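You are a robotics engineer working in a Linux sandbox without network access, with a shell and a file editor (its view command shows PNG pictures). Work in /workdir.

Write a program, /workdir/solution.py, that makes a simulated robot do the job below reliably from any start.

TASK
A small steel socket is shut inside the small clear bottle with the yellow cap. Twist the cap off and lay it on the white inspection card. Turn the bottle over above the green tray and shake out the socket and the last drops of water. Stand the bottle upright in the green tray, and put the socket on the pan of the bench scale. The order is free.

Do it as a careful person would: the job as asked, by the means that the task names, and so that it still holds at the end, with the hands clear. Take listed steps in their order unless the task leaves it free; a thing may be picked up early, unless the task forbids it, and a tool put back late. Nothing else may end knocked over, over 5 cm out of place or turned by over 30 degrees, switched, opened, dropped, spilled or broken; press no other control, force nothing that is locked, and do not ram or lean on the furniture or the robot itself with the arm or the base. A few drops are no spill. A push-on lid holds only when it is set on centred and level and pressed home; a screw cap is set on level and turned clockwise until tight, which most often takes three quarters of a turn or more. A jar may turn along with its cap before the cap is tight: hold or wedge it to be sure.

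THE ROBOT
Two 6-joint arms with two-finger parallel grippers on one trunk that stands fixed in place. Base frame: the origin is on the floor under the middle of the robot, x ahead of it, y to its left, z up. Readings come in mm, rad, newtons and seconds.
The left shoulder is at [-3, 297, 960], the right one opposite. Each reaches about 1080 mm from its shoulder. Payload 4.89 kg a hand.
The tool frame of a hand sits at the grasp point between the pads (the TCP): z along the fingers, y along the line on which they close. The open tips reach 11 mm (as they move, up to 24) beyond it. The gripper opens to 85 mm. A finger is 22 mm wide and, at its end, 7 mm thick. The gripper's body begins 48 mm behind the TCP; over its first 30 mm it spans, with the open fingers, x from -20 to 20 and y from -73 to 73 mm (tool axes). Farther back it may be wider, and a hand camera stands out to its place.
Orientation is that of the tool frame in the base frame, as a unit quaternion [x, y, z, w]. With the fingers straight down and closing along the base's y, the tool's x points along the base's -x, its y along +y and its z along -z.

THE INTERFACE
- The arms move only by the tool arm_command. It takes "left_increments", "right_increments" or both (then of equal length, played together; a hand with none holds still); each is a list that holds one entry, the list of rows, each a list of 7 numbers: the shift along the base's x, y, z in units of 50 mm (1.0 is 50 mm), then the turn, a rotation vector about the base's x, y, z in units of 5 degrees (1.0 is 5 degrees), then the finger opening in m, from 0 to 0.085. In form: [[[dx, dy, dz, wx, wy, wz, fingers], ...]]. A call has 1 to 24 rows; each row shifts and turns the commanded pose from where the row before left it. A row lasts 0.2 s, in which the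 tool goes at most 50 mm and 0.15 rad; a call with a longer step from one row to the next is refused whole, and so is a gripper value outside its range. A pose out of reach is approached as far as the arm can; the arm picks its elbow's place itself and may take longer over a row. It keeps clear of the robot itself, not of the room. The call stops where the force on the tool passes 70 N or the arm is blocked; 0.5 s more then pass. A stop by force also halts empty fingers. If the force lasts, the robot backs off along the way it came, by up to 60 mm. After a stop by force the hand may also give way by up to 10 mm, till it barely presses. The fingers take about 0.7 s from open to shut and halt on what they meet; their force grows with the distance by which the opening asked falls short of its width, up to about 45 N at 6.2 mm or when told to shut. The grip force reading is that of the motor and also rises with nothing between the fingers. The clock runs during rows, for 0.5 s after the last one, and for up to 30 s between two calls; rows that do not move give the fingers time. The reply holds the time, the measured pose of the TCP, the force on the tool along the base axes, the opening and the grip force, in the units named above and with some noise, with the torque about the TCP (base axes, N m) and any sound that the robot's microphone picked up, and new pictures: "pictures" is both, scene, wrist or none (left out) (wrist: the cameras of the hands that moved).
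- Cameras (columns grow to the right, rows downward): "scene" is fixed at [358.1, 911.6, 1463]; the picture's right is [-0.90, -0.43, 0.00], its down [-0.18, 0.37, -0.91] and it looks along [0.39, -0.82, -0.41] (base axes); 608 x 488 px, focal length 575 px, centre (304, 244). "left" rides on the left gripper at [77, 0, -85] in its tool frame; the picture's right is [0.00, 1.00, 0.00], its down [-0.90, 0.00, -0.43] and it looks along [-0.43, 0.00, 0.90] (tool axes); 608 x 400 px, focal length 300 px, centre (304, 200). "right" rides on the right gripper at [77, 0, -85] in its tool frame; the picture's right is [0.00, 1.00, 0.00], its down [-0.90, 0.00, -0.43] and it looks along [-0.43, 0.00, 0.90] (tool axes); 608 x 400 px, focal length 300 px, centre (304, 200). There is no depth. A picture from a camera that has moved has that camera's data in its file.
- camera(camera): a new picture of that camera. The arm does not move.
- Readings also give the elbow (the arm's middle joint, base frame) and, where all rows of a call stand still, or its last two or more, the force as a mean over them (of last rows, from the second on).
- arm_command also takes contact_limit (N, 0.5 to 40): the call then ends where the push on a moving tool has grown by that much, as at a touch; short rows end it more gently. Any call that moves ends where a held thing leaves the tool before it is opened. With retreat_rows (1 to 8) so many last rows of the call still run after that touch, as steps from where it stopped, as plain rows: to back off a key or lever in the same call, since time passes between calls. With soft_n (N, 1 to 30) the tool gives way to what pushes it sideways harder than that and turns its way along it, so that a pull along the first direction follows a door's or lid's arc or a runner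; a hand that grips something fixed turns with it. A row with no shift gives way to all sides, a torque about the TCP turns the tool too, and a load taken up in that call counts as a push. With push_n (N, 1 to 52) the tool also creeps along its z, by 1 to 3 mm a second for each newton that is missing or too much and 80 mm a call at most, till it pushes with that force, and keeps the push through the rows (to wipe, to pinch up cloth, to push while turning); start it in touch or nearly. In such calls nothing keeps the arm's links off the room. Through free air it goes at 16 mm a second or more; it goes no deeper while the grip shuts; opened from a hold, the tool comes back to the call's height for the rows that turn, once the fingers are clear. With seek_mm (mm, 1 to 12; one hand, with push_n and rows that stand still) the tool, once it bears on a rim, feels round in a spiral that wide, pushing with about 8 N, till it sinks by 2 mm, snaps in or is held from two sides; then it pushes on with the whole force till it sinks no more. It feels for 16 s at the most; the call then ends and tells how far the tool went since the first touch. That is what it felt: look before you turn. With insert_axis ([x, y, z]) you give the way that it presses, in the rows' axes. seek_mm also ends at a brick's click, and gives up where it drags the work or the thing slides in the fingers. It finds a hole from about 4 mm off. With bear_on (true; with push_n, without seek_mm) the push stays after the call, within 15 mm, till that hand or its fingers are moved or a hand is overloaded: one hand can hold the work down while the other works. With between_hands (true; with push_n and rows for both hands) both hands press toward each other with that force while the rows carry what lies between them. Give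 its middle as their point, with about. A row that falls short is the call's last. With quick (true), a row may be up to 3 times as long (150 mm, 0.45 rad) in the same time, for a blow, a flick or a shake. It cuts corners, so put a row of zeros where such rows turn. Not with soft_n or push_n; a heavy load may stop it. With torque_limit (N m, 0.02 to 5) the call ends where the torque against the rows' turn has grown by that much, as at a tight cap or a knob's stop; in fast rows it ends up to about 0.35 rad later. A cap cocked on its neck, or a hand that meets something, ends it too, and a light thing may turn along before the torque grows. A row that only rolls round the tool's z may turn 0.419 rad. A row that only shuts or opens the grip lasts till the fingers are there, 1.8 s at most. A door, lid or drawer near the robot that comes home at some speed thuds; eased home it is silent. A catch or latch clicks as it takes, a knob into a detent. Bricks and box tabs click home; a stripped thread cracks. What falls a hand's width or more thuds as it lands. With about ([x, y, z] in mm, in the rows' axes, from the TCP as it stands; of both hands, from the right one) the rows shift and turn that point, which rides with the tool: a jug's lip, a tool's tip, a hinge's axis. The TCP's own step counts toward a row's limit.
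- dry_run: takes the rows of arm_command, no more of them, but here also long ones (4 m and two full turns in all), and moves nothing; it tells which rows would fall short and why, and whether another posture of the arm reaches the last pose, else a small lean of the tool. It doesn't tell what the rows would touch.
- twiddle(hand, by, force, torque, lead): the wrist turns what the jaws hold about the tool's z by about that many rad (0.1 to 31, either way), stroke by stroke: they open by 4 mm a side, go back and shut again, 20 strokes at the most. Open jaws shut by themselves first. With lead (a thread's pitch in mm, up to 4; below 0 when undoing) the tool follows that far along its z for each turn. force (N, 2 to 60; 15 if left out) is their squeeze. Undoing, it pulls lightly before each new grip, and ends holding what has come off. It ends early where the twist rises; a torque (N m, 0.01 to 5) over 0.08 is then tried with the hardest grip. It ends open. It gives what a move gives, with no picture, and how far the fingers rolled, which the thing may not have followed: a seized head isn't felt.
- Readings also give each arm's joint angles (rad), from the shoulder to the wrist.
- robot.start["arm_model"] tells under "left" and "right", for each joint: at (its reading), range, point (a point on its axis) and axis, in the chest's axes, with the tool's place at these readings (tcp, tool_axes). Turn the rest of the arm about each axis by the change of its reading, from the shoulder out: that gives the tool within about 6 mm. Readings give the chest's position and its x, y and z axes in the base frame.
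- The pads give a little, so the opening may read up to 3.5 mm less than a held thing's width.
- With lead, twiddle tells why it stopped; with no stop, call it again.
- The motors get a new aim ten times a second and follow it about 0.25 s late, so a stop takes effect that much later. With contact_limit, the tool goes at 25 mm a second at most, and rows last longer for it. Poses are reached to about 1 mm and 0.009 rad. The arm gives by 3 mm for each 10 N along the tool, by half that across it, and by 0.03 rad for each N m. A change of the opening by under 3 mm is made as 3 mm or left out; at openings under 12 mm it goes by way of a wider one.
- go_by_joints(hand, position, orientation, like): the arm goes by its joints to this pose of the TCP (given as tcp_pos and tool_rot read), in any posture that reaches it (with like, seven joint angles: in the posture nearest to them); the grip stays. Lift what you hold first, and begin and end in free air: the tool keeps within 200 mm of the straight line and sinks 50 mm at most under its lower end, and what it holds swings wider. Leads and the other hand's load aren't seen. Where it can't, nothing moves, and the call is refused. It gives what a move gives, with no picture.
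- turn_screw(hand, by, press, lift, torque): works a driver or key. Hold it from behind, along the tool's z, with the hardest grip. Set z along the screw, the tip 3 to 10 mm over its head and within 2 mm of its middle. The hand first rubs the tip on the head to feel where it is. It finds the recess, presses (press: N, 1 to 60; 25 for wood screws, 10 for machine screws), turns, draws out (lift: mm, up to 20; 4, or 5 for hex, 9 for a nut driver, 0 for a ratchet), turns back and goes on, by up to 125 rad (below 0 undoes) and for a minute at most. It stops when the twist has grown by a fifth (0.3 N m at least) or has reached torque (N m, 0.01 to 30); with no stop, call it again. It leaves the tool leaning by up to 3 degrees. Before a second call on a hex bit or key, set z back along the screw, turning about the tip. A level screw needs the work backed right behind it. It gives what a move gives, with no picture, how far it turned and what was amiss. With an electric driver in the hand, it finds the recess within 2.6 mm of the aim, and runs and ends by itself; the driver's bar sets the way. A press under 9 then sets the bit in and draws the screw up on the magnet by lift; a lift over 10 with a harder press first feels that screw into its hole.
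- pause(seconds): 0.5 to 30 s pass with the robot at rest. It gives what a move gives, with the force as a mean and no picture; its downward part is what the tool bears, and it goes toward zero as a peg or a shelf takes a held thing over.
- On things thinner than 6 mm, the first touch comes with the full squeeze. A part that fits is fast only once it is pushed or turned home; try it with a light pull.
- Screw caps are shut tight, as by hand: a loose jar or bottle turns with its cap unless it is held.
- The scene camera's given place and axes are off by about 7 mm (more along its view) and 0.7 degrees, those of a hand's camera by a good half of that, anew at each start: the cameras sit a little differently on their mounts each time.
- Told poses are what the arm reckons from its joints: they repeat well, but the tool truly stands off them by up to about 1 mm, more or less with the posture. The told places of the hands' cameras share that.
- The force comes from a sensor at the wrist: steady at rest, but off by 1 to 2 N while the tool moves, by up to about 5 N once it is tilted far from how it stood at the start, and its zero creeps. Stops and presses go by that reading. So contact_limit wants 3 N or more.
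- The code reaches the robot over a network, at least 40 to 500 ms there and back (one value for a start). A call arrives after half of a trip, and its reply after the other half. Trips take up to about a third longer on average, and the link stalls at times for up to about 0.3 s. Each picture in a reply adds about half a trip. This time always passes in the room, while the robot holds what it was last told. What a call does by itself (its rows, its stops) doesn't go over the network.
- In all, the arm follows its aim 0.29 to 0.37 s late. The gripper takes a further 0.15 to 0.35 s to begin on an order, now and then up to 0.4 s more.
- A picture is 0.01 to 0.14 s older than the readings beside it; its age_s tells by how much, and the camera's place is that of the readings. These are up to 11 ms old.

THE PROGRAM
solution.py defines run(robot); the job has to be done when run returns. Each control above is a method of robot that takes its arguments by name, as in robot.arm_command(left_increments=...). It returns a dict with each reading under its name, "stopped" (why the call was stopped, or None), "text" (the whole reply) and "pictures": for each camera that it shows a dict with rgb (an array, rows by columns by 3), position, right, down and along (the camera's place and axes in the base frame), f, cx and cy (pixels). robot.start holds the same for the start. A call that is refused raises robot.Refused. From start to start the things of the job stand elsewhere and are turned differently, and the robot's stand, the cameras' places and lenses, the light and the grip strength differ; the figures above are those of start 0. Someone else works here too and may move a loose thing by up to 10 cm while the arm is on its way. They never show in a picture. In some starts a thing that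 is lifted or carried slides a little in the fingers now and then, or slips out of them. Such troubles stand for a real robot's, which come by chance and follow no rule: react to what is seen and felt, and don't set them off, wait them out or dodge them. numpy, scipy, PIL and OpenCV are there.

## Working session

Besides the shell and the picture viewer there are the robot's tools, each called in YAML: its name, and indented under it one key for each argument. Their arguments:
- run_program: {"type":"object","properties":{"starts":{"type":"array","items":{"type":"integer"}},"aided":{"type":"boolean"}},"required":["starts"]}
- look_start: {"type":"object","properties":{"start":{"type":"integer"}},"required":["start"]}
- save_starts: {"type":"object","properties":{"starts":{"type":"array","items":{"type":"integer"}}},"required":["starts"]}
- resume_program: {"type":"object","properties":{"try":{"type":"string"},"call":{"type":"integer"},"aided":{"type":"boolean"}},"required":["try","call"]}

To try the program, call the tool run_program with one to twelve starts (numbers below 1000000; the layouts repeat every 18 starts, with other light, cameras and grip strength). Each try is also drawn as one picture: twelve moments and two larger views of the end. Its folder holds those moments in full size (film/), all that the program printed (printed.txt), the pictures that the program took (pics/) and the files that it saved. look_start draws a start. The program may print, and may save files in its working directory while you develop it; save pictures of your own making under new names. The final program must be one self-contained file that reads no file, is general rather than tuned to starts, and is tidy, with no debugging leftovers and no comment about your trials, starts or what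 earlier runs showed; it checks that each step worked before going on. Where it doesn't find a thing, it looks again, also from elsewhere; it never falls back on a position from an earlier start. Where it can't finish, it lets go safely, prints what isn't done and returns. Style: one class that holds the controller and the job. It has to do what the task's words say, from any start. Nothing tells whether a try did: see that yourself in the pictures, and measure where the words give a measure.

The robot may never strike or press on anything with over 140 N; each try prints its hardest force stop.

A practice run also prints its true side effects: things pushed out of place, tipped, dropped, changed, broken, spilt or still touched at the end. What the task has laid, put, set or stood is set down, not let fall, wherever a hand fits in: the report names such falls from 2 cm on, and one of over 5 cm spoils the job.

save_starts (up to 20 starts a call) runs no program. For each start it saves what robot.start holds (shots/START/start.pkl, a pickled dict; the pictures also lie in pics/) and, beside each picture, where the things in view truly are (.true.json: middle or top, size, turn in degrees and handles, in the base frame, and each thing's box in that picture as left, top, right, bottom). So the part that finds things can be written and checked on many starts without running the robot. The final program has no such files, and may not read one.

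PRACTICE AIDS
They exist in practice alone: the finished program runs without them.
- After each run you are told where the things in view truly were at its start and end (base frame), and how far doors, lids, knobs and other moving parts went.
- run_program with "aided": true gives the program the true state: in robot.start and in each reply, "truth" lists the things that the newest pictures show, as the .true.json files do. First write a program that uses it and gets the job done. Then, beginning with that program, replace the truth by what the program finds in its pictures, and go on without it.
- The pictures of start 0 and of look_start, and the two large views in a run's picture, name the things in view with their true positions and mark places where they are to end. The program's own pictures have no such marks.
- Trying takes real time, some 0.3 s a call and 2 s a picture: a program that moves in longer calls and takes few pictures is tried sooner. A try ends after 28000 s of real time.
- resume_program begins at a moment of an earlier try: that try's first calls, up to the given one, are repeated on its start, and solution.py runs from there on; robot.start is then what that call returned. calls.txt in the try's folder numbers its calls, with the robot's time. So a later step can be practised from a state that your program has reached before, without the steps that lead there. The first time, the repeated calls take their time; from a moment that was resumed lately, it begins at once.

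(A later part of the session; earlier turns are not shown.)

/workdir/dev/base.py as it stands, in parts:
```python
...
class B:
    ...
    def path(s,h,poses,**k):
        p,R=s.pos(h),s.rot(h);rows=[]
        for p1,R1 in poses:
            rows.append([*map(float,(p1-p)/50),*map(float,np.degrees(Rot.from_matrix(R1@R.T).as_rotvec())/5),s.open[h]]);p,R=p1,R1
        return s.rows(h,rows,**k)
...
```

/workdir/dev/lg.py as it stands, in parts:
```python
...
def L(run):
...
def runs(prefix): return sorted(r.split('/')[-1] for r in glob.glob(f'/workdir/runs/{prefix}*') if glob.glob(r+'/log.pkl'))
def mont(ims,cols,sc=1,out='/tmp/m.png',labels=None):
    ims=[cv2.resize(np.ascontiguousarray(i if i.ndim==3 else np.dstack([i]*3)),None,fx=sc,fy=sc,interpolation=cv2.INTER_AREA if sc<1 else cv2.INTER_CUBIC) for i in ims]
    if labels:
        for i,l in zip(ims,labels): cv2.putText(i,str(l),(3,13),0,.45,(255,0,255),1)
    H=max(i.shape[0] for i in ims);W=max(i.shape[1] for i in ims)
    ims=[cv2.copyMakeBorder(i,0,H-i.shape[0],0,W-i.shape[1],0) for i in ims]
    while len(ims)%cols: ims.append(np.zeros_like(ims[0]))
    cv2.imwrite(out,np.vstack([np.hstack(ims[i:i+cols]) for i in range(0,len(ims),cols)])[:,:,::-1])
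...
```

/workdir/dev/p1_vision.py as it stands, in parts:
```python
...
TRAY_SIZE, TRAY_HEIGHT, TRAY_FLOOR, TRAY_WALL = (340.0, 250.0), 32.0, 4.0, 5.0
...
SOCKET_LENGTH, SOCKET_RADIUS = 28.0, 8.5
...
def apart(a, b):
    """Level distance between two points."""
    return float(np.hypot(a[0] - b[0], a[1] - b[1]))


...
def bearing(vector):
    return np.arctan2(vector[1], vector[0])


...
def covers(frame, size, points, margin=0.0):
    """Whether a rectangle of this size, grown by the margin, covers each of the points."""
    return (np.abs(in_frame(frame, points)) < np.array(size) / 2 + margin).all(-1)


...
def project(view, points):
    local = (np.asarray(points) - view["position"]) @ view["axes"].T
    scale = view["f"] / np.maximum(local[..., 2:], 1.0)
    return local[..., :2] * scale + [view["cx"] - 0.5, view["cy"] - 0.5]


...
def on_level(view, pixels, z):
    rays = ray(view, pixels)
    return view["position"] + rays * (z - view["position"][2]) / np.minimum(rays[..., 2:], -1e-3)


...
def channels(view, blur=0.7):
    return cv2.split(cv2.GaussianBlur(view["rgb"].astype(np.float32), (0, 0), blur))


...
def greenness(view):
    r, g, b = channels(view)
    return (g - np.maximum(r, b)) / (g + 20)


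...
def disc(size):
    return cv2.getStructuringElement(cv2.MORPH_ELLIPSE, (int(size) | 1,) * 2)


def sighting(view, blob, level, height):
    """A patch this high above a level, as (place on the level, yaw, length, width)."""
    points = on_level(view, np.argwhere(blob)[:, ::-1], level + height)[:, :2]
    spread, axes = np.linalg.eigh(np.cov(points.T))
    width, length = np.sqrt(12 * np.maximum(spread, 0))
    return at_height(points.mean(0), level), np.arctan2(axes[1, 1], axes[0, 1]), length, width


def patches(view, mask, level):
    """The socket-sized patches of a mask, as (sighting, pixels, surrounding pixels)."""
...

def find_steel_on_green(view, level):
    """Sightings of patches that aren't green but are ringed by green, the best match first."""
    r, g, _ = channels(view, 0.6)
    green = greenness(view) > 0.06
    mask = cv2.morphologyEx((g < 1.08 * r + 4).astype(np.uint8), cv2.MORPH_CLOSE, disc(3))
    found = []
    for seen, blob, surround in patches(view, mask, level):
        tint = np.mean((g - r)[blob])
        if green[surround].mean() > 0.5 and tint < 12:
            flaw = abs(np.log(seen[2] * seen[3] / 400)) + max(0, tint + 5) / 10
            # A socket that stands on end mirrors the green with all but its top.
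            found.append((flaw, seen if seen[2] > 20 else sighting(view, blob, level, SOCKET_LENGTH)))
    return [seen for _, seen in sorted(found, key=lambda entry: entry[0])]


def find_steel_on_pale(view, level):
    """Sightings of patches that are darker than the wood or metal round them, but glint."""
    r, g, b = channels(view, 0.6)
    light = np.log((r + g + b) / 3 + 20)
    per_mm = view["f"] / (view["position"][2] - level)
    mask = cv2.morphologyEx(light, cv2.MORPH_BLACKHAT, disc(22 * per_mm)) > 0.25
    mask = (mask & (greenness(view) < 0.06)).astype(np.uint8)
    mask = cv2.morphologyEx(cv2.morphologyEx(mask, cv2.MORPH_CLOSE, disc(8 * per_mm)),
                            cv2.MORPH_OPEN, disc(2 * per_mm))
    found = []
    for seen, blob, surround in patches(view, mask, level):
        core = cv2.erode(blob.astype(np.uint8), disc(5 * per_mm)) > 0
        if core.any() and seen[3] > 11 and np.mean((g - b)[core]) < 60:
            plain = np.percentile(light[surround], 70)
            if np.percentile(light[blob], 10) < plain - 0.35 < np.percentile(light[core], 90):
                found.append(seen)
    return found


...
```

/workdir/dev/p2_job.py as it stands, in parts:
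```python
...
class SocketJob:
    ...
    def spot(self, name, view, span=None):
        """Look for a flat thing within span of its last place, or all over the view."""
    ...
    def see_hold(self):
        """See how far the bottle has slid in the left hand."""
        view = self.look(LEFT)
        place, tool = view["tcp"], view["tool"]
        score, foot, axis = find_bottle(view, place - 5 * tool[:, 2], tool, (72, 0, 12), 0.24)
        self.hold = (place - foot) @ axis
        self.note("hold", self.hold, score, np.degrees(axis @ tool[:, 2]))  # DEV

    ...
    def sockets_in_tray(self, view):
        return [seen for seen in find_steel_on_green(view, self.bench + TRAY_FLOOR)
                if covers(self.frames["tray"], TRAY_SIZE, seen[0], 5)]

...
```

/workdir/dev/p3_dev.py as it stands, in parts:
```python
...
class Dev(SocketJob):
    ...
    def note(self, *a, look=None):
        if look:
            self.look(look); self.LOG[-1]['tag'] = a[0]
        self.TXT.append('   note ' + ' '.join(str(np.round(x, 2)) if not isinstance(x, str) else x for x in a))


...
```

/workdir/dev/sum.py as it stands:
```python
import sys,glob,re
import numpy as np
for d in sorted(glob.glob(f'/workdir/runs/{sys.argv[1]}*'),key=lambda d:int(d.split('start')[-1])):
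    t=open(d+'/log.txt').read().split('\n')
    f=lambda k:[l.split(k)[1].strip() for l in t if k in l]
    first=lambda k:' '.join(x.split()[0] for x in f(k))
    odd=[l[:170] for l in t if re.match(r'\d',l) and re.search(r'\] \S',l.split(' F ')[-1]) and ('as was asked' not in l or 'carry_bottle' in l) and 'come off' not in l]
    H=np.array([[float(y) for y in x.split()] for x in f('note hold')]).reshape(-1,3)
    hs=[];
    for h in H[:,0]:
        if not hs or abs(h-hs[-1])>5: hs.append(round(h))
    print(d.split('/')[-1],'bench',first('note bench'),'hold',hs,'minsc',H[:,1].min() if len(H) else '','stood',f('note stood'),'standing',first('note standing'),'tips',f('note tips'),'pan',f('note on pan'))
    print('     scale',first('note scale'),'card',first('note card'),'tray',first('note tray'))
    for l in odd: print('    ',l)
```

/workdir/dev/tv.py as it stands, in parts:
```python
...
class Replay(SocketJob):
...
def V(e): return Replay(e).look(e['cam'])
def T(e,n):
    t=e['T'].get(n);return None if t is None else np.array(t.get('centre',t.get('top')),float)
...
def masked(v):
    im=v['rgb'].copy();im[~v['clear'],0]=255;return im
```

```bash
cd /workdir; sed -n 420,900p dev/p2_job.py
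```

```text
            self.move(LEFT, waist - 120 * heading(yaw), step=20)
            raise RuntimeError("the fingers didn't get round the bottle")

    def unscrew(self):
        for _ in range(4):
            reply = self.call("twiddle", hand=RIGHT, by=-8, force=40, torque=2, lead=-3)
            self.aim[RIGHT] = self.pose(RIGHT)
            if "come off" in (reply["stopped"] or ""):
                self.unscrewed = True
                if not self.move(RIGHT, self.place(RIGHT) + 15 * UP, step=5, contact_limit=8):
                    return
        self.grip(RIGHT, 56)
        raise RuntimeError("the cap doesn't come off")

    def open_bottle(self):
        if not self.holds(RIGHT):
            self.grip(RIGHT, FULL_OPENING)
            if self.unscrewed:
                # The cap has slipped out.  Unless it is back on the neck, the bottle is open.
                view = next(self.lookouts(RIGHT, [self.place(LEFT)], OVERHEAD + 60))
                caps = [cap for cap in find_caps(view) if cap[2] > self.bench + 2 * WAIST - 25]
                if not caps:
                    return
            else:
                caps = next(filter(None, map(self.caps_in_reach, self.lookouts(RIGHT))), None)
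                if not caps:
                    raise RuntimeError("the bottle isn't to be seen")
            self.grip_bottle_cap(caps[0])
        if "tray" not in self.frames:
            self.search("tray", LEFT)
        if not self.holds(LEFT):
            away = self.place(RIGHT) - self.base[LEFT]
            excess = np.hypot(*away[:2]) - LEVEL_REACH
            if excess > 15:
                self.move(RIGHT, self.place(RIGHT) + 8 * UP, step=5)
                self.move(RIGHT, self.place(RIGHT) - excess * heading(bearing(away)), step=10)
            self.grip_bottle(self.place(RIGHT) - (CAP_GRIP + CAPPED_HEIGHT - WAIST) * UP)
        self.unscrew()
        self.hover(RIGHT, at_height(self.place(RIGHT), self.bench + BOTTLE_HEIGHT + 95), step=25)

    def cap_is_on_card(self):
        self.hover(RIGHT, self.frames["card"][0] + 170 * UP)
        view = self.look(RIGHT)
        return self.spot("card", view, 130) and any(
            covers(self.frames["card"], (50, 50), cap[0]) for cap in self.loose_caps(view))

    def lay_cap(self):
        if self.holds(LEFT):
            self.carry_bottle(self.in_tray(POURING_SPOT))
        if not self.holds(RIGHT):
            below = self.place(RIGHT)
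            self.watch_tray()
            self.fetch(RIGHT, "cap", self.loose_caps, [below])
        if "card" not in self.frames:
            self.spot("card", self.look(RIGHT))
        self.settle_over("card", RIGHT, (200 * UP, 90 * UP), lambda: self.frames["card"][0])
        card = self.frames["card"][0]
        self.move(RIGHT, card + (CAP_HEIGHT + CAP_GRIP + 16) * UP, step=20)
        self.feel_down(RIGHT, card[2] + TIP_REACH - 6)
        self.grip(RIGHT, 56)
        if not self.cap_is_on_card():
            raise RuntimeError("the cap isn't on the card")

    # ------------------------------------------------------------------------ the bottle

    def see_hold(self):
        """See how far the bottle has slid in the left hand."""
        view = self.look(LEFT)
        place, tool = view["tcp"], view["tool"]
        score, foot, axis = find_bottle(view, place - 5 * tool[:, 2], tool, (72, 0, 12), 0.24)
        self.hold = (place - foot) @ axis
        self.note("hold", self.hold, score, np.degrees(axis @ tool[:, 2]))  # DEV

    def bottle_pose(self, x, y, yaw, roll):
        """The left hand's pose with the bottle rolled and its mouth over (x, y), clear of the rim."""
        tool = from_side(yaw, -roll)
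        to_foot, to_mouth = max(self.hold, WAIST), BOTTLE_HEIGHT - min(self.hold, WAIST)
        height = max(122, to_foot * np.cos(roll) + BOTTLE_RADIUS * np.sin(roll) + 42,
                     -to_mouth * np.cos(roll) + CAP_RADIUS * np.sin(roll) + 38)
        place = np.array([x, y, 0]) - (BOTTLE_HEIGHT - WAIST) * tool[:, 0]
        return at_height(place, self.bench + TRAY_FLOOR + height), tool

    def carry_bottle(self, spot, roll=0.0):
        """Bring the bottle's mouth over a spot in short legs, lifting it wherever it has slid."""
        place, tool = self.aim[LEFT]
        start = np.r_[(place + (BOTTLE_HEIGHT - WAIST) * tool[:, 0])[:2], bearing(tool[:, 2]),
                      bearing(tool[2])]
        goal = np.r_[spot[:2], np.clip(self.frames["tray"][1], -0.3, 0.3), roll]
        legs = round(np.linalg.norm((goal - start) / [45, 45, 0.3, 0.3]) + 0.4)
        for station in np.linspace(start, goal, legs + 1):
            for _ in range(3):
                touched = self.move(LEFT, *self.bottle_pose(*station), step=12, contact_limit=4)
                self.see_hold()
                self.rise(LEFT, self.bottle_pose(*station)[0][2] - 6, step=12)
                if not touched:
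                    break
            else:
                raise RuntimeError("something is in the bottle's way")

    def carry_over_tray(self, coordinates):
        """Bring the upright bottle over a point of the tray.  Gives whether the socket shows."""
        if not self.holds(LEFT):
            raise RuntimeError("the bottle isn't in hand")
        for _ in range(4):
            spot = self.in_tray(coordinates)
            self.carry_bottle(spot)
            view = self.watch_tray()
            if apart(spot, self.in_tray(coordinates)) < 12:
                sockets = self.sockets_in_tray(view)
                if sockets:
                    self.socket = sockets[0][0]
                return bool(sockets)
        raise RuntimeError("the tray doesn't keep still")

    def empty_bottle(self):
        for _ in range(3):
            self.carry_over_tray(POURING_SPOT)
            for stroke in (40, 100, 100):
                self.carry_bottle(self.in_tray(POURING_SPOT), 3.0)
                place, tool = self.aim[LEFT]
                self.follow(LEFT, [(place + stroke * UP, tool), (place, tool)] * 4, quick=True)
                self.follow(LEFT, [(place, tool)] * 8)
            if self.carry_over_tray(POURING_SPOT) or self.carry_over_tray(STANDING_SPOTS[0]):
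                return

    def release_bottle(self):
        yaw = bearing(self.aim[LEFT][1][:, 2])
        self.grip(LEFT, FULL_OPENING)
        self.rise(LEFT, self.bench + WAIST, step=12)
        self.move(LEFT, self.place(LEFT) - 90 * heading(yaw), from_side(yaw), step=20)

    def bottle_stands(self, near):
        """Whether the left camera shows the bottle upright in the tray near this point."""
        view = self.look(LEFT)
        score, foot, _ = find_bottle(view, near + WAIST * UP,
                                     from_side(bearing(near - view["position"])), (0, 45, 45))
        self.note("standing", score, foot)  # DEV
        self.bottle = foot if score > 0.48 else near
        return score > 0.48 and covers(self.frames["tray"], TRAY_SIZE, foot, -BOTTLE_RADIUS)

    def stand_bottle(self):
        socket = self.in_tray(POURING_SPOT) if self.socket is None else self.socket
        corner = max(STANDING_SPOTS, key=lambda other: apart(self.in_tray(other), socket))
        if self.carry_over_tray(corner) and apart(self.socket, self.in_tray(corner)) < 110:
            raise RuntimeError("the socket lies where the bottle was to stand")
        spot = self.in_tray(corner)
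        place, tool = self.aim[LEFT]
        # A hand that has the bottle near its foot is pitched to keep the wrist off the rim.
        pitch = np.clip((92 - self.hold) / 200, 0, 0.1)
        tool = tool @ Rotation.from_rotvec([0, -pitch, 0]).as_matrix()
        lowest = spot[2] + max(self.hold - 20, LOWEST_LEVEL_HAND)
        touched = (self.move(LEFT, at_height(place, lowest + 32), tool, step=10, contact_limit=4)
                   or self.feel_down(LEFT, lowest, limit=4))
        self.see_hold()
        self.note("stood", self.place(LEFT) - spot, touched)  # DEV
        if self.place(LEFT)[2] - spot[2] > self.hold + 12 and (touched or self.hold > WAIST / 2):
            raise RuntimeError("the bottle's foot isn't on the tray's floor")
        self.release_bottle()
        if not self.bottle_stands(spot):
            raise RuntimeError("the bottle doesn't stand")

    # ------------------------------------------------------------------------ the socket

    def sockets_in_tray(self, view):
        return [seen for seen in find_steel_on_green(view, self.bench + TRAY_FLOOR)
                if covers(self.frames["tray"], TRAY_SIZE, seen[0], 5)]

    def sockets_on_pan(self, view):
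        return [seen for seen in find_steel_on_pale(view, self.bench + SCALE_HEIGHT)
                if covers(self.pan(), PAN_SIZE, seen[0])]

    def sockets(self, view):
        """Sightings of the socket in the tray, on the pan and on the bench round about them."""
        between = (self.in_tray((0, 0)) + self.pan()[0]) / 2
        on_bench = [seen for seen in find_steel_on_pale(view, self.bench)
                    if self.ground(seen[0]) < self.bench + 1 and apart(seen[0], between) < 280]
        return [(place, yaw, SOCKET_LENGTH if length > 20 else 2 * SOCKET_RADIUS, 2 * SOCKET_RADIUS)
                for place, yaw, length, _ in
                self.sockets_in_tray(view) + self.sockets_on_pan(view) + on_bench]

    def carry_round_bottle(self, goal):
        """Take the downward left hand over a place at its present height, clear of the bottle."""
        start = self.place(LEFT)
        way = start, bearing(goal - start)
        ahead, aside = in_frame(way, self.bottle)
        if 0 < ahead < apart(start, goal) and abs(aside) < 150:
            self.hover(LEFT, from_frame(way, (ahead, aside - np.copysign(150, aside))),
                       self.aim[LEFT][1], step=25)
        self.hover(LEFT, at_height(goal, start[2]), step=25)

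    def socket_is_on_pan(self, height):
        self.hover(LEFT, self.pan()[0] + [-40, 0, height])
        view = self.look(LEFT)
        return self.spot("scale", view, 130) and any(
            covers(self.pan(), PAN_SIZE, seen[0], -15) for seen in self.sockets_on_pan(view))

    def weigh_socket(self):
        self.rise(RIGHT, 1150)
        self.hover(RIGHT, LOOKOUTS[RIGHT][0][0])
        if self.is_level(LEFT):
            self.move(LEFT, [min(560, self.place(LEFT)[0]), self.place(LEFT)[1], 1250])
            self.turn_wrist([560, 300, 1270], from_above(), DOWNWARD_POSTURE)
        if "scale" not in self.frames:
            self.search("scale", LEFT)
        if not self.holds(LEFT):
            first = self.place(LEFT) if self.socket is None else self.socket
            places = [first] + [self.in_tray(spot) for spot in grid([-80, 80], [-70, 70])]
            self.socket = None
            self.fetch(LEFT, "socket", self.sockets, places + [self.pan()[0]])
        self.carry_round_bottle(self.pan()[0])
        self.settle_over("scale", LEFT, [[-40, 0, 125]], lambda: self.pan()[0])
        pan = self.pan()[0]
        self.move(LEFT, pan + (TIP_REACH + 18) * UP, step=20)
        self.feel_down(LEFT, pan[2] + TIP_REACH - 5)
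        self.note("on pan", self.place(LEFT) - pan)  # DEV
        self.grip(LEFT, self.state["left_grip_width"] + 20)
        self.rise(LEFT, pan[2] + 70)
        if not self.socket_is_on_pan(150):
            raise RuntimeError("the socket isn't on the pan")

    def confirm(self):
        """Look at all three things once more, and put right what no longer holds."""
        if not self.socket_is_on_pan(OVERHEAD):
            self.weigh_socket()
        self.grip(LEFT, FULL_OPENING)
        self.rise(LEFT, self.bench + OVERHEAD + 30)
        self.hover(LEFT, self.bottle + [-30, 0, OVERHEAD + 30])
        if not self.bottle_stands(self.bottle):
            self.stand_bottle()
        if not self.cap_is_on_card():
            self.lay_cap()
        self.rise(RIGHT, self.bench + OVERHEAD)


def run(robot):
    SocketJob(robot).work()
```

```bash
cd /workdir; sed -i 's/str(np.round(x, 2))/str(np.round(np.asarray(x, float), 2))/' dev/p3_dev.py; grep -n "np.round" dev/p3_dev.py; python3 dev/sum.py 021; cat dev/tv.py; cat dev/t2.py; cat dev/mkres.py
```

```text
47:        self.TXT.append('   note ' + ' '.join(str(np.round(np.asarray(x, float), 2)) if not isinstance(x, str) else x for x in a))
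021_start7 bench 880.4 hold [105, 66, 135, 140, 148, 140] minsc 0.5 stood [] standing  tips [] pan []
     scale 1.0 card 0.91 1.0 0.85 1.0 tray 1.0 0.85 0.86 0.88 0.85 0.88 0.94 0.89 0.9 0.94 0.94
021_start8 bench 880.7 hold [111, 105, 111, 105, 113, 122] minsc 0.63 stood [] standing  tips [] pan []
     scale 0.98 card 1.0 1.0 0.9 1.0 tray 0.99 0.88 0.9 0.96 0.67
021_start10 bench 880.9 hold [107, 171, 107, 148, 141, 148] minsc 0.46 stood [] standing  tips [] pan []
     scale 1.0 card 1.0 1.0 0.89 1.0 tray 1.0 0.88 0.91 0.96 0.71
     130 224.6 carry_bottle/carry_over_tray left [ 671.5  229.6 1036.4] w 54.7 F [0.2, 0.9, 4.0] stopped in row 3 (left hand): the force on the tool changed by as much as was 
021_start13 bench 880.2 hold [105] minsc 0.59 stood [] standing  tips [] pan []
     scale 1.0 card 1.0 1.0 0.88 1.0 tray 0.99 0.77 0.79 0.91
021_start14 bench 880.7 hold [108, 115, 105, 110] minsc 0.51 stood [] standing  tips [] pan []
     scale 1.0 card 1.0 1.0 0.83 1.0 tray 0.96 0.82 0.82 0.93 0.93
021_start18 bench 879.9 hold [107] minsc 0.5 stood [] standing  tips [] pan []
     scale 1.0 card 1.0 1.0 0.83 1.0 tray 1.0 0.88 0.88 0.96 0.66
021_start21 bench 880.2 hold [106] minsc 0.6 stood [] standing  tips [] pan []
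     scale 1.0 card 0.9 1.0 0.81 1.0 tray 1.0 0.88 0.88 0.95 0.63 0.66
021_start23 bench 880.5 hold [106] minsc 0.62 stood [] standing  tips [] pan []
     scale 0.99 card 0.83 1.0 0.9 1.0 tray 1.0 0.86 0.87 0.87 0.69
021_start24 bench 880.4 hold [108, 114] minsc 0.58 stood [] standing  tips [] pan []
     scale 0.98 card 1.0 1.0 0.81 1.0 tray 1.0 0.86 0.88 0.94 0.69
021_start25 bench 880.6 hold [106] minsc 0.92 stood [] standing  tips [] pan []
     scale 1.0 card 0.88 0.99 0.85 1.0 tray 1.0 0.85 0.85 0.91 0.69
021_start26 bench 880.1 hold [105, 171, 105] minsc 0.52 stood [] standing  tips [] pan []
     scale 0.97 card 1.0 1.0 0.9 1.0 tray 1.0 0.88 0.88 0.94
021_start27 bench 880.2 hold [109, 103, 108] minsc 0.59 stood [] standing  tips [] pan []
     scale 1.0 card 1.0 1.0 0.86 1.0 tray 1.0 0.83 0.84 0.9 0.9
import sys,time;sys.path.insert(0,'/workdir/dev')
from lg import L,sel,runs,mont
exec(open('/workdir/dev/p1_vision.py').read()+open('/workdir/dev/p2_job.py').read())
np.set_printoptions(precision=1,suppress=True,linewidth=200)
class Replay(SocketJob):
    def __init__(s,e):
        s.e=e;s.state=dict(e['st']);s.aim=dict(e['aim']);s.opening=dict(e['opening']);s.mount=e['mount'] or {h:np.zeros(3) for h in(LEFT,RIGHT)}
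        for h in(LEFT,RIGHT): s.mount.setdefault(h,np.zeros(3))
        s.bench=e['bench'] or 880;s.frames=dict(e['frames']);s.base={LEFT:np.array([60,420,960.]),RIGHT:np.array([60,-420,960.])};s.socket=e.get('socket');s.bottle=e.get('bottle');s.hold=e.get('hold',105)
    def call(s,c,**a): return {'pictures':{s.e['cam']:s.e['pic']}}
    def note(s,*a,**k): s.noted=a
def V(e): return Replay(e).look(e['cam'])
def T(e,n):
    t=e['T'].get(n);return None if t is None else np.array(t.get('centre',t.get('top')),float)
def dy(a,b): return round((np.degrees(a)-b+90)%180-90,1)
def masked(v):
    im=v['rgb'].copy();im[~v['clear'],0]=255;return im
from tv import *
def old(run):
    E=L(run);off={h:mount_error([e['pic'] for e in E if e['cam']==h and e['tag'] in('start','survey')]) for h in(LEFT,RIGHT)}
    for e in E:
        e['mount']=off;e['bench']=880;e['frames']={}
        e['aim']={h:(np.array(e['st'][h+'_tcp_pos']),Rotation.from_quat(e['st'][h+'_tool_rot']).as_matrix()) for h in off}
        e['opening']={h:0 if e['st'][h+'_grip_force']>20 else 85 for h in off}
    return E
if __name__=='__main__':
  for r in runs('006'):
    for e in old(r):
        if e['cam']=='left' and e['tag'] in('held','appr100'):
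            v=V(e);c=T(e,'water bottle');red=np.log(channels(v,.6)[0]+10)
            a=np.linspace(0,2*np.pi,48,endpoint=False);u=np.c_[np.cos(a),np.sin(a),0*a]
            if e['tag']=='appr100': u=u[u@(v['position']-c)>40]
            out=[]
            for lo,hi,sg in((100,118,-1),(48,64,1)):
                G=grid(np.arange(lo,hi,.25),np.arange(29,34,.25))
                P=c+(G[:,None,:1]-106.5)*UP+G[:,None,1:]*u
                on,be,ab=(sample(red,project(v,P+k*sg*UP)) for k in(0,2.5,-2.5))
                sc=np.nan_to_num(np.tanh((be-on)/.4)+np.tanh((ab-on)/.4)).mean(1);out.append((G[sc.argmax()],round(float(sc.max()),2)))
            print(r,e['tag'],out)
# mkres.py <run> <call> <experiment file>: solution.py for resume_program, with the job's state as it was
import sys,subprocess;sys.path.insert(0,'/workdir/dev')
from lg import L
import numpy as np
run,n,x=sys.argv[1],int(sys.argv[2]),sys.argv[3]
es=[e for e in L(run) if e['n']<=n]; e=es[-1]
nxt=[f for f in L(run) if f['n']>n]
fr=(nxt[0] if nxt else e)['frames'] if e['n']==n else e['frames']
st=dict(mount={h:v.tolist() for h,v in e['mount'].items()},bench=None if e['bench'] is None else float(e['bench']),frames={k:(v[0].tolist(),float(v[1])) for k,v in fr.items()},
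        opening={h:float(v) for h,v in e['opening'].items()},chest=list(map(float,e['st']['chest position'])))
open('/tmp/res.py','w').write(f'''
STATE = {st!r}
def restore(robot):
    robot.start.setdefault('arm_model', {{h: {{'point': [[60., 420. * s, 0.]]}} for h, s in (('left', 1), ('right', -1))}})
    job = Dev(robot)
    job.mount = {{h: np.array(v) for h, v in STATE['mount'].items()}}; job.bench = STATE['bench']
    job.frames = {{k: (np.array(v[0]), v[1]) for k, v in STATE['frames'].items()}}; job.opening = dict(STATE['opening'])
    return job
def run(robot):
    job = restore(robot)
    try:
        experiment(job)
    finally:
        pickle.dump(job.LOG, open('log.pkl', 'wb'))
        open('log.txt', 'w').write('\\n'.join(job.TXT) + '\\n')
'''+open(x).read())
print('picture call',e['n'],e['tag'],st['opening'],list(fr))
subprocess.run(['/workdir/dev/mk.sh','dev','/tmp/res.py'])
```

```bash
cd /workdir; cat dev/lg.py; grep -n "note hold\|truth" runs/021_start7/log.txt | awk '{$1="";print}' | cut -c1-90 | head -150 | paste - - | column -t -s$'\t' | cut -c1-200
```

```text
import pickle,cv2,numpy as np,glob
def L(run):
    out=pickle.load(open(f'/workdir/runs/{run}/log.pkl','rb'))
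    for e in out:
        e['pic']['rgb']=cv2.imdecode(e['pic']['rgb'],1);e['run']=run
        e['T']={}
        for t in e['truth']:
            if t['name']=='inspection card' and 'inspection card' in e['T']: continue
            e['T'][t['name']]=t
    return out
def sel(runs,tag,cam=None):
    return [e for r in runs for e in L(r) if (e['tag']==tag or (not isinstance(tag,str) and e['tag'] in tag)) and cam in(None,e['cam'])]
def runs(prefix): return sorted(r.split('/')[-1] for r in glob.glob(f'/workdir/runs/{prefix}*') if glob.glob(r+'/log.pkl'))
def mont(ims,cols,sc=1,out='/tmp/m.png',labels=None):
    ims=[cv2.resize(np.ascontiguousarray(i if i.ndim==3 else np.dstack([i]*3)),None,fx=sc,fy=sc,interpolation=cv2.INTER_AREA if sc<1 else cv2.INTER_CUBIC) for i in ims]
    if labels:
        for i,l in zip(ims,labels): cv2.putText(i,str(l),(3,13),0,.45,(255,0,255),1)
    H=max(i.shape[0] for i in ims);W=max(i.shape[1] for i in ims)
    ims=[cv2.copyMakeBorder(i,0,H-i.shape[0],0,W-i.shape[1],0) for i in ims]
    while len(ims)%cols: ims.append(np.zeros_like(ims[0]))
    cv2.imwrite(out,np.vstack([np.hstack(ims[i:i+cols]) for i in range(0,len(ims),cols)])[:,:,::-1])
def proj(c,P):
    d=np.asarray(P,float)-c['position'];z=d@c['along']
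    return np.stack([c['cx']+c['f']*(d@c['right'])/z,c['cy']+c['f']*(d@c['down'])/z],-1)bash: column: command not found
```

```bash
cd /workdir; for s in 7 8 10 13 14 26; do echo == $s; cat runs/021_start$s/printed.txt | head -5 | cut -c1-160; done; grep -n -B6 -A6 "hold 17" runs/021_start10/log.txt | cut -c1-150 | head -40;  grep -n -B3 -A3 "hold 17" runs/021_start26/log.txt | cut -c1-150
```

```text
== 7
Traceback (most recent call last):
== 8
Traceback (most recent call last):
== 10
Traceback (most recent call last):
== 13
Traceback (most recent call last):
== 14
Traceback (most recent call last):
== 26
Traceback (most recent call last):
73-      [18] truth water bottle [ 692.   22. 1035.] yaw 32.0 tilt 0
74-      [18] truth 10 mm socket [692.  23. 947.] yaw 32.0 tilt 0
75-   note hold 107.03 0.58 -2.36
76-51 110.4 carry_bottle/lay_cap left [ 685.5   68.2 1033.9] w 59.3 F [0.3, -0.7, 0.4]  
77-      [19] truth water bottle [ 690.   67. 1035.] yaw 36.0 tilt 0
78-      [19] truth 10 mm socket [689.  67. 946.] yaw 36.0 tilt 0
79:   note hold 170.86 0.58 9.2
80-53 112.9 rise/carry_bottle left [ 685.1   68.3 1092.2] w 59.3 F [0.5, -1.1, 0.1]  
81-54 115.5 carry_bottle/lay_cap left [ 682.1  111.7 1098. ] w 59.3 F [0.1, -0.8, 0.7]  
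82-      [20] truth water bottle [ 686.  110. 1099.] yaw 39.0 tilt 0
83-      [20] truth 10 mm socket [ 686.  110. 1010.] yaw 39.0 tilt 0
84-   note hold 107.02 0.6 -2.37
85-56 120.0 carry_bottle/lay_cap left [ 678.1  154.7 1035. ] w 59.3 F [0.2, -1.2, 0.8]  
80-53 106.9 carry_bottle/lay_cap left [ 694.7   93.2 1031.6] w 59.2 F [-0.4, 1.2, -2.1]  
81-      [20] truth water bottle [ 699.   91. 1033.] yaw 31.0 tilt 0
82-      [20] truth 10 mm socket [699.  92. 945.] yaw 31.0 tilt 0
83:   note hold 171.31 0.84 16.73
84-55 109.5 rise/carry_bottle left [ 694.4   93.3 1091.5] w 59.2 F [-0.3, 1.5, -2.3]  
85-56 111.9 carry_bottle/lay_cap left [ 692.9  135.6 1097.2] w 59.2 F [-0.6, 1.2, -1.8]  
86-      [21] truth water bottle [ 698.  134. 1099.] yaw 33.0 tilt 0
```

```bash
cd /workdir; cat > dev/t9.py <<'E'
from tv import *
import sys
for r in runs(sys.argv[1]):
    out=[];bad=[]
    for i,e in enumerate(L(r)):
        if e['tag'].startswith('see_hold'):
            c=T(e,'water bottle')
            v=V(e);place,tool=v['tcp'],v['tool']
            true=106.5+(place-c)@tool[:,0]
            R=Replay(e);R.see_hold()
            out.append((i,true,R.hold,R.noted[2],np.degrees(bearing(tool[2])),R.noted[3]))
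    o=np.array(out);err=o[:,2]-o[:,1]
    print(r,len(o),'true range',o[:,1].min().round(),o[:,1].max().round(),'err',np.percentile(err,[5,50,95]),'bad',[tuple(np.round(x,1).tolist()) for x in o[np.abs(err)>10]])
E
cd dev; time python3 t9.py 021
```

```text
021_start10 51 true range 102.0 151.0 err [-5.4  0.3  1.9] bad [(19.0, 105.4, 170.9, 0.6, -0.0, 9.2)]
021_start13 47 true range 104.0 105.0 err [-0.7  0.4  1.5] bad []
021_start14 48 true range 106.0 111.0 err [1.9 3.6 5.4] bad []
021_start18 51 true range 104.0 107.0 err [-0.6  2.4  4.5] bad []
021_start21 51 true range 104.0 105.0 err [-0.7  1.2  3.2] bad []
021_start23 51 true range 105.0 107.0 err [-2.4  0.5  1.8] bad []
021_start24 51 true range 105.0 111.0 err [0.2 2.1 4.6] bad []
021_start25 51 true range 105.0 107.0 err [-1.2 -0.5  0.2] bad []
021_start26 48 true range 104.0 105.0 err [-0.8  0.4  2. ] bad [(20.0, 104.9, 171.3, 0.8, -0.3, 16.7)]
021_start27 48 true range 105.0 107.0 err [-2.6  2.9  4. ] bad []
021_start7 117 true range 64.0 140.0 err [-1.   1.9  3.7] bad []
021_start8 51 true range 104.0 123.0 err [-0.9  0.9  6.2] bad []
real	4m14.769s
user	3m45.857s
sys	0m31.199s
```

```bash
cd /workdir/dev; cat > /tmp/a.py <<'E'
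import sys;sys.path.insert(0,'/workdir/dev')
from tv import *
ims=[L('021_start10')[19]['pic']['rgb'],L('021_start26')[20]['pic']['rgb']];lab=['10','26']
for r in ('021_start7','021_start14'):
  for i,e in enumerate(L(r)):
    if e['tag'].startswith('watch_tray'):
        s=T(e,'10 mm socket');R=Replay(e);v=V(e)
        if 'tray' not in R.frames: continue
        f=R.sockets_in_tray(v)
        print(r,i,s,e['T'].get('10 mm socket',{}).get('tilt'),[x[0] for x in f])
        if s is not None and s[2]<905 and len(ims)<6 and (r,i) and not f:
            p=project(v,s).astype(int);c=v['rgb'][max(p[1]-50,0):p[1]+50,max(p[0]-76,0):p[0]+76];ims.append(cv2.resize(c,None,fx=4,fy=4));lab.append(f'{r} {i}')
mont(ims,2,labels=lab)
E
python3 /tmp/a.py
```

```text
021_start7 31 [741. 274. 947.] 0 []
021_start7 56 [659. 394. 898.] 180 []
021_start7 62 [659. 394. 898.] 180 []
021_start7 69 [659. 394. 898.] 180 []
021_start7 94 [659. 394. 898.] 180 []
021_start7 100 [659. 394. 898.] 180 []
021_start7 106 [659. 394. 898.] 180 []
021_start7 131 [659. 394. 898.] 180 []
021_start7 137 [659. 394. 898.] 180 []
021_start7 139 [659. 394. 898.] 180 []
021_start14 30 [762. 317. 951.] 2 []
021_start14 55 [762. 331. 898.] 0 []
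021_start14 61 [762. 331. 898.] 0 [array([766.6, 335.7, 884.7])]
021_start14 63 [762. 331. 898.] 0 [array([766.6, 335.7, 884.7])]
```

View /tmp/m.png

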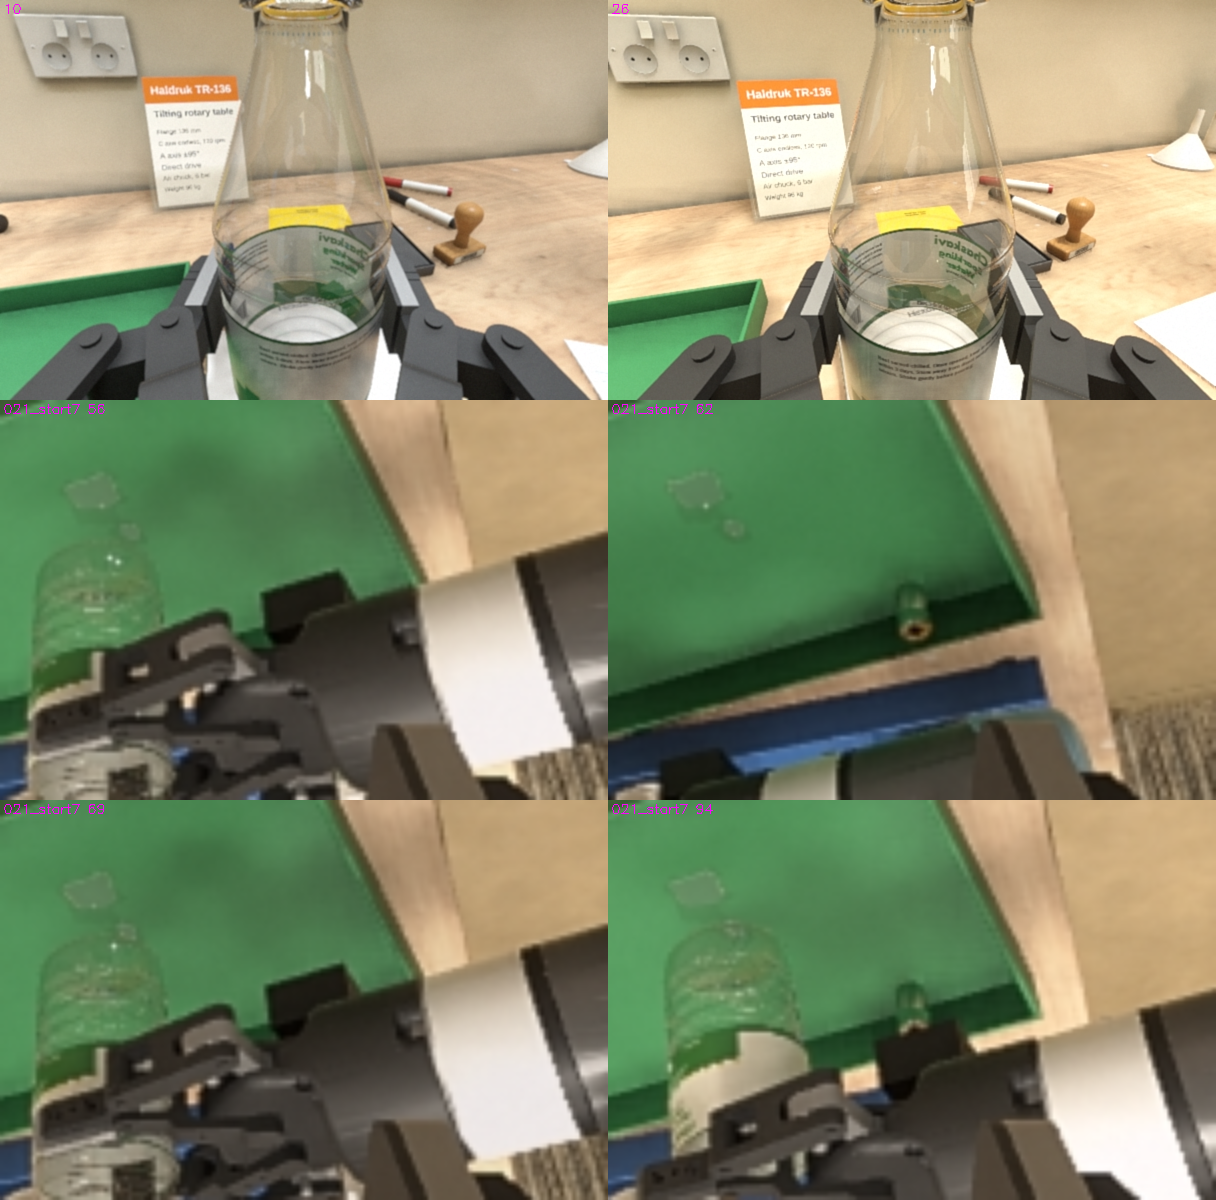

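```bash
cd /workdir/dev; cat > /tmp/a.py <<'E'
import sys;sys.path.insert(0,'/workdir/dev')
from tv import *
E=L('021_start7');ims=[]
for i in (62,100,137,139):
    e=E[i];s=T(e,'10 mm socket');R=Replay(e);v=V(e)
    r,g,_=channels(v,.6)
    m=(g<1.08*r+4).astype(np.uint8);m2=cv2.morphologyEx(m,cv2.MORPH_CLOSE,disc(3))
    p=project(v,s).astype(int);sl=np.s_[p[1]-25:p[1]+25,p[0]-30:p[0]+30]
    ims+=[v['rgb'][sl],m[sl]*255,m2[sl]*255,v['clear'][sl].astype(np.uint8)*255]
    print(i,[(x[0]) for x in patches(v,m2,884)],[(x[0]) for x in patches(v,m,884)])
mont(ims,4,sc=4)
E
python3 /tmp/a.py
```

```text
62 [] []
100 [] []
137 [] []
139 [] [(array([663.5, 429.4, 884. ]), np.float64(1.158811967395953), np.float64(23.13196532501546), np.float64(18.87120758996928))]
```

View /tmp/m.png

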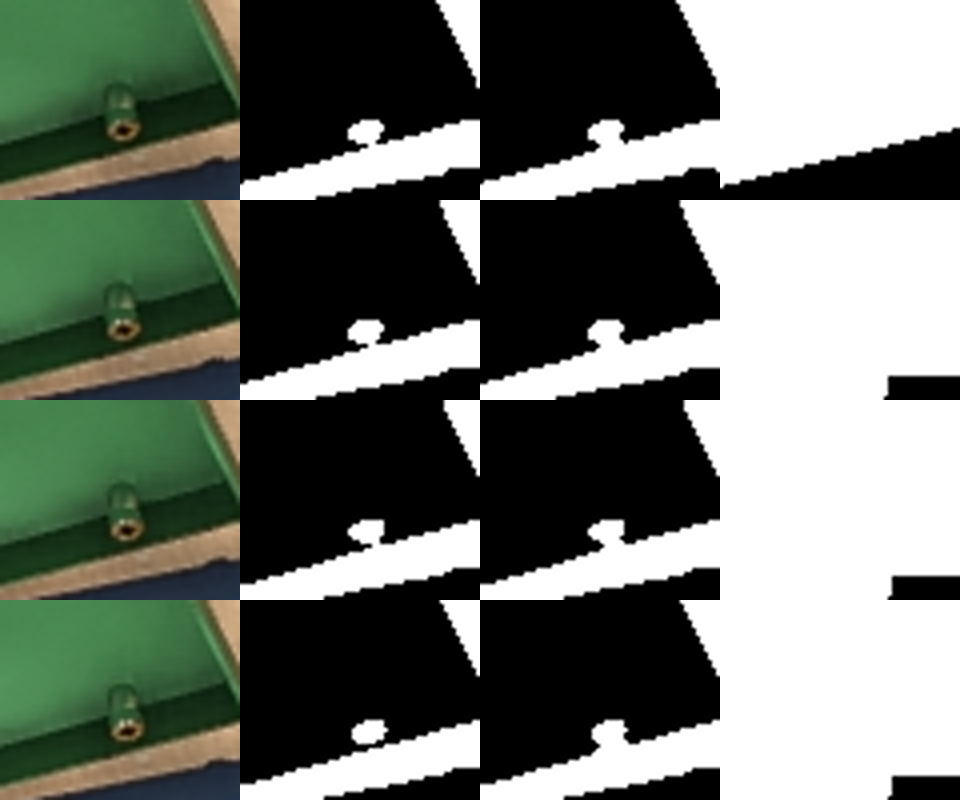

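```bash
cd /workdir/dev; cat t8.py; ls ../runs | tr '\n' ' '
```

```text
from t2 import *
es=[e for r in runs('011')+runs('012') for e in L(r) if e['tag'] in('put','end') or e['tag'].startswith(('pick_socket','watch_tray/empty'))]
for e in es:
    s=T(e,'10 mm socket')
    if s is None or s[2]>920: continue
    v=V(e);pan=s[2]>902
    f=find_steel_on_pale(v,898) if pan else find_steel_on_green(v,884)
    if not pan: f=[x for x in f if (np.abs(within(e['frames']['tray'],x[0]))<[175,130]).all()]
    d=[apart(x[0],s) for x in f];k=int(np.argmin(d)) if d else -1
    if pan or k!=0 or len(f)>1 or d[k]>4: print(e['run'],e['tag'][:10],e['cam'],'rank',k,'err',(f[k][0]-s)[:2] if f else '',*(np.round(f[k][2:]) if f else ''),'| others',[x[0][:2].round().tolist() for i,x in enumerate(f) if i!=k and apart(x[0],[760,150])<350])
002_start0 003_start0 004_start0 005_start0 006_start1 006_start11 006_start2 006_start3 006_start5 006_start9 007_start2 008_start2 009_start11 011_start4 011_start6 012_start10 012_start12 012_start13 012_start14 012_start15 012_start16 012_start17 012_start18 012_start19 012_start20 012_start7 012_start8 013_start7 014_start7 015_start7 016_start7 017_start12 017_start15 017_start19 017_start22 018_start15 019_start12 020_start19 021_start10 021_start13 021_start14 021_start18 021_start21 021_start23 021_start24 021_start25 021_start26 021_start27 021_start7 021_start8 
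```

```bash
cd /workdir/dev; python3 - <<'E'
s=open('p1_vision.py').read()
old=s[s.index('def find_steel_on_green'):s.index('def find_steel_on_pale')]
new='''def find_steel_on_green(view, level, tray):
    """Sightings of patches within the tray's rim that aren't green, the best match first."""
    r, g, _ = channels(view, 0.6)
    green = greenness(view) > 0.06
    pixels = np.indices(green.shape)[::-1].transpose(1, 2, 0)
    within = covers(tray, TRAY_SIZE, on_level(view, pixels, tray[0][2]), -TRAY_WALL)
    mask = cv2.morphologyEx((within & (g < 1.08 * r + 4)).astype(np.uint8), cv2.MORPH_CLOSE, disc(3))
    found = []
    for seen, blob, surround in patches(view, mask, level):
        tint = np.mean((g - r)[blob])
        if green[surround].mean() > 0.5 and tint < 12:
            flaw = abs(np.log(seen[2] * seen[3] / 400)) + max(0, tint + 5) / 10
            # A socket that stands on end mirrors the green with all but its top.
            found.append((flaw, seen if seen[2] > 20 else sighting(view, blob, level, SOCKET_LENGTH)))
    return [seen for _, seen in sorted(found, key=lambda entry: entry[0])]


'''
open('p1_vision.py','w').write(s.replace(old,new))
s=open('p2_job.py').read()
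old=s[s.index('    def sockets_in_tray'):s.index('    def sockets_on_pan')]
new='''    def sockets_in_tray(self, view):
        return find_steel_on_green(view, self.bench + TRAY_FLOOR, self.frames["tray"])

'''
open('p2_job.py','w').write(s.replace(old,new))
E
cat > t8.py <<'E'
from t2 import *
import sys
for r in [r for p in sys.argv[1:] for r in runs(p)]:
  for i,e in enumerate(L(r)):
    if e['cam']=='scene' or not e['tag'].startswith(('pick_socket','watch_tray','pick_up','lookouts','tips')) or 'tray' not in e['frames']: continue
    s=T(e,'10 mm socket')
    if s is None: continue
    R=Replay(e);v=V(e)
    if e['tag'].startswith('watch_tray'): R.spot('tray',v,30)
    f=R.sockets_in_tray(v)
    if s[2]>902:
        if f: print(r,i,e['tag'][:10],e['cam'],'FALSE',[(x[0][:2].round().tolist(),round(x[2]),round(x[3])) for x in f],s)
        continue
    d=[apart(x[0],s) for x in f];k=int(np.argmin(d)) if d else -1
    vis=v['clear'][tuple(np.clip(project(v,s).astype(int)[::-1],0,[399,607]))]
    print(r,i,e['tag'][:10],e['cam'],'h',round(v['position'][2]-884),'STAND' if s[2]>896 else 'lie','rank',k,'err',(f[k][0]-s)[:2] if f else '',*(np.round(f[k][2:],1) if f else ''),'' if vis else 'hidden',[x[0][:2].round().tolist() for i,x in enumerate(f) if i!=k] or '')
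E
python3 t8.py 011 012 021 > /tmp/t8.txt; wc -l /tmp/t8.txt; grep -v "lie rank 0" /tmp/t8.txt; echo; grep "lie rank 0" /tmp/t8.txt | awk '{print $4,$6,$(NF-1),$NF}' | sort -k1,1 -k2,2n | tr '\n' ';'
```

```text
102 /tmp/t8.txt
012_start10 23 pick_socke left h 155 lie rank -1 err   
012_start13 14 watch_tray right FALSE [([947.0, 461.0], 39, 9)] [780. 294. 946.]
012_start20 17 watch_tray right h 409 STAND rank 0 err [ 0.  11.1] 15.8 11.8  
012_start20 20 pick_socke left h 381 STAND rank 0 err [-1.1  0. ] 14.0 12.7  
012_start20 21 pick_socke left h 339 STAND rank 0 err [1.  1.1] 15.0 14.4  
012_start20 22 pick_socke left h 199 STAND rank 0 err [-0.1  0.3] 14.0 13.6  
012_start20 23 pick_socke left h 150 STAND rank 0 err [ 0.7 -1.4] 14.1 14.0  
012_start20 24 pick_socke left h 150 STAND rank 0 err [-0.2 -0.1] 14.3 13.7  
012_start20 25 pick_socke left h 150 STAND rank 0 err [0.6 0.7] 14.3 13.9  
012_start20 26 pick_socke left h 151 STAND rank 0 err [0.4 0.4] 14.0 13.7  
021_start10 55 watch_tray right h 410 lie rank -1 err  hidden 
021_start10 66 watch_tray right h 410 lie rank -1 err  hidden 
021_start14 55 watch_tray right h 409 STAND rank -1 err  hidden 
021_start14 61 watch_tray right h 409 STAND rank 0 err [4.6 4.7] 12.6 9.8  
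021_start14 63 watch_tray right h 409 STAND rank 0 err [4.6 4.7] 12.6 9.8  
021_start18 55 watch_tray right h 405 lie rank -1 err  hidden 
021_start18 66 watch_tray right h 405 lie rank -1 err  hidden 
021_start21 55 watch_tray right h 407 lie rank -1 err  hidden 
021_start21 66 watch_tray right h 406 lie rank -1 err  hidden 
021_start21 67 watch_tray right h 406 lie rank -1 err  hidden 
021_start23 56 watch_tray right h 416 lie rank -1 err  hidden 
021_start23 67 watch_tray right h 417 lie rank -1 err  hidden 
021_start24 55 watch_tray right h 406 lie rank -1 err  hidden 
021_start24 66 watch_tray right h 405 lie rank -1 err   
021_start25 55 watch_tray right h 411 lie rank -1 err  hidden 
021_start25 66 watch_tray right h 411 lie rank -1 err  hidden 
021_start27 56 watch_tray right h 417 lie rank -1 err  hidden 
021_start7 56 watch_tray right h 407 STAND rank -1 err  hidden 
021_start7 62 watch_tray right h 407 STAND rank 0 err [ 4.7 34.7] 22.7 18.8  
021_start7 69 watch_tray right h 407 STAND rank -1 err  hidden 
021_start7 94 watch_tray right h 407 STAND rank -1 err  hidden 
021_start7 100 watch_tray right h 407 STAND rank 0 err [ 4.8 34.9] 23.1 18.8  
021_start7 106 watch_tray right h 407 STAND rank -1 err  hidden 
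021_start7 131 watch_tray right h 407 STAND rank -1 err   
021_start7 137 watch_tray right h 407 STAND rank 0 err [ 5.7 35. ] 25.5 18.6  
021_start7 139 watch_tray right h 407 STAND rank 0 err [ 4.4 34.8] 23.1 18.9  
021_start8 55 watch_tray right h 405 lie rank -1 err   
021_start8 66 watch_tray right h 405 lie rank -1 err  hidden 

left 137 32.9 12.1;left 150 29.0 12.5;left 151 28.6 12.4;left 157 28.0 12.9;left 158 29.5 13.3;left 159 28.4 12.4;left 159 31.9 11.8;left 160 28.2 12.5;left 187 32.9 12.4;left 200 28.0 12.7;left 200 28.3 12.5;left 205 27.3 9.6;left 207 27.9 12.1;left 207 30.0 14.4;left 209 27.6 12.8;left 209 30.2 11.6;left 210 30.1 11.8;left 326 29.3 12.2;left 339 28.5 12.4;left 340 28.3 12.0;left 345 26.9 11.5;left 346 26.8 11.7;left 346 29.1 14.4;left 349 27.7 11.6;left 349 28.4 11.6;left 349 [[1003.0, 221.0]];left 367 28.8 12.9;left 380 28.6 13.1;left 380 31.6 13.9;left 380 32.1 13.8;left 380 [[719.0, 431.0]];left 380 [[722.0, 432.0]];left 381 27.1 12.8;left 386 30.6 11.0;left 388 29.1 14.8;left 388 29.4 11.3;left 389 27.3 11.6;left 389 27.8 12.8;left 390 29.6 12.3;right 401 27.5 18.9;right 403 30.5 13.0;right 405 27.3 17.6;right 405 30.7 13.9;right 405 38.6 12.9;right 406 26.0 11.8;right 406 28.0 18.5;right 407 39.5 15.1;right 408 26.0 11.4;right 408 29.5 17.8;right 409 24.5 12.0;right 409 28.1 18.8;right 409 31.3 26.1;right 410 25.8 11.5;right 410 29.0 9.9;right 410 29.2 13.4;right 410 29.2 14.9;right 411 26.5 18.7;right 411 27.4 13.1;right 411 28.9 12.3;right 412 29.0 17.6;right 414 25.3 15.6;right 416 34.4 12.2;right 417 25.3 12.2;right 417 25.9 15.4;
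```

```bash
cd /workdir/dev; grep "\[\[" /tmp/t8.txt; cat > /tmp/a.py <<'E'
import sys;sys.path.insert(0,'/workdir/dev')
from tv import *
ims=[]
for r,i in (('012_start10',23),('021_start8',55),('021_start24',66),('021_start7',131)):
    e=L(r)[i];s=T(e,'10 mm socket');v=V(e);im=masked(v);print(s,e['frames']['tray'],e['T']['green finished parts tray'].get('centre'),e['T']['green finished parts tray'].get('top'))
    cv2.circle(im,tuple(project(v,s).astype(int).tolist()),25,(255,255,0),1);ims.append(im)
mont(ims,2)
E
python3 /tmp/a.py
```

```text
012_start17 21 pick_socke left h 349 lie rank 0 err [-1.4 -0. ] 27.5 12.2  [[1003.0, 221.0]]
012_start18 22 pick_socke left h 380 lie rank 0 err [-0.2 -2. ] 32.2 14.5  [[719.0, 431.0]]
012_start18 23 pick_socke left h 380 lie rank 0 err [-0.4 -2.6] 31.7 13.9  [[722.0, 432.0]]
[722. 379. 892.] (array([717.3, 269.6, 912.6]), np.float64(-0.005439211025050739)) [718.0, 269.0, 896.0] None
[604. 413. 892.] (array([731.9, 331. , 912.7]), np.float64(-0.08795791817769238)) [734.0, 327.0, 896.0] None
[732. 327. 892.] (array([768.8, 323.6, 912.4]), np.float64(-0.020380585252718575)) [770.0, 320.0, 896.0] None
[659. 394. 898.] (array([778.7, 312.4, 912.4]), np.float64(0.10975435873118178)) [774.0, 305.0, 896.0] None
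```

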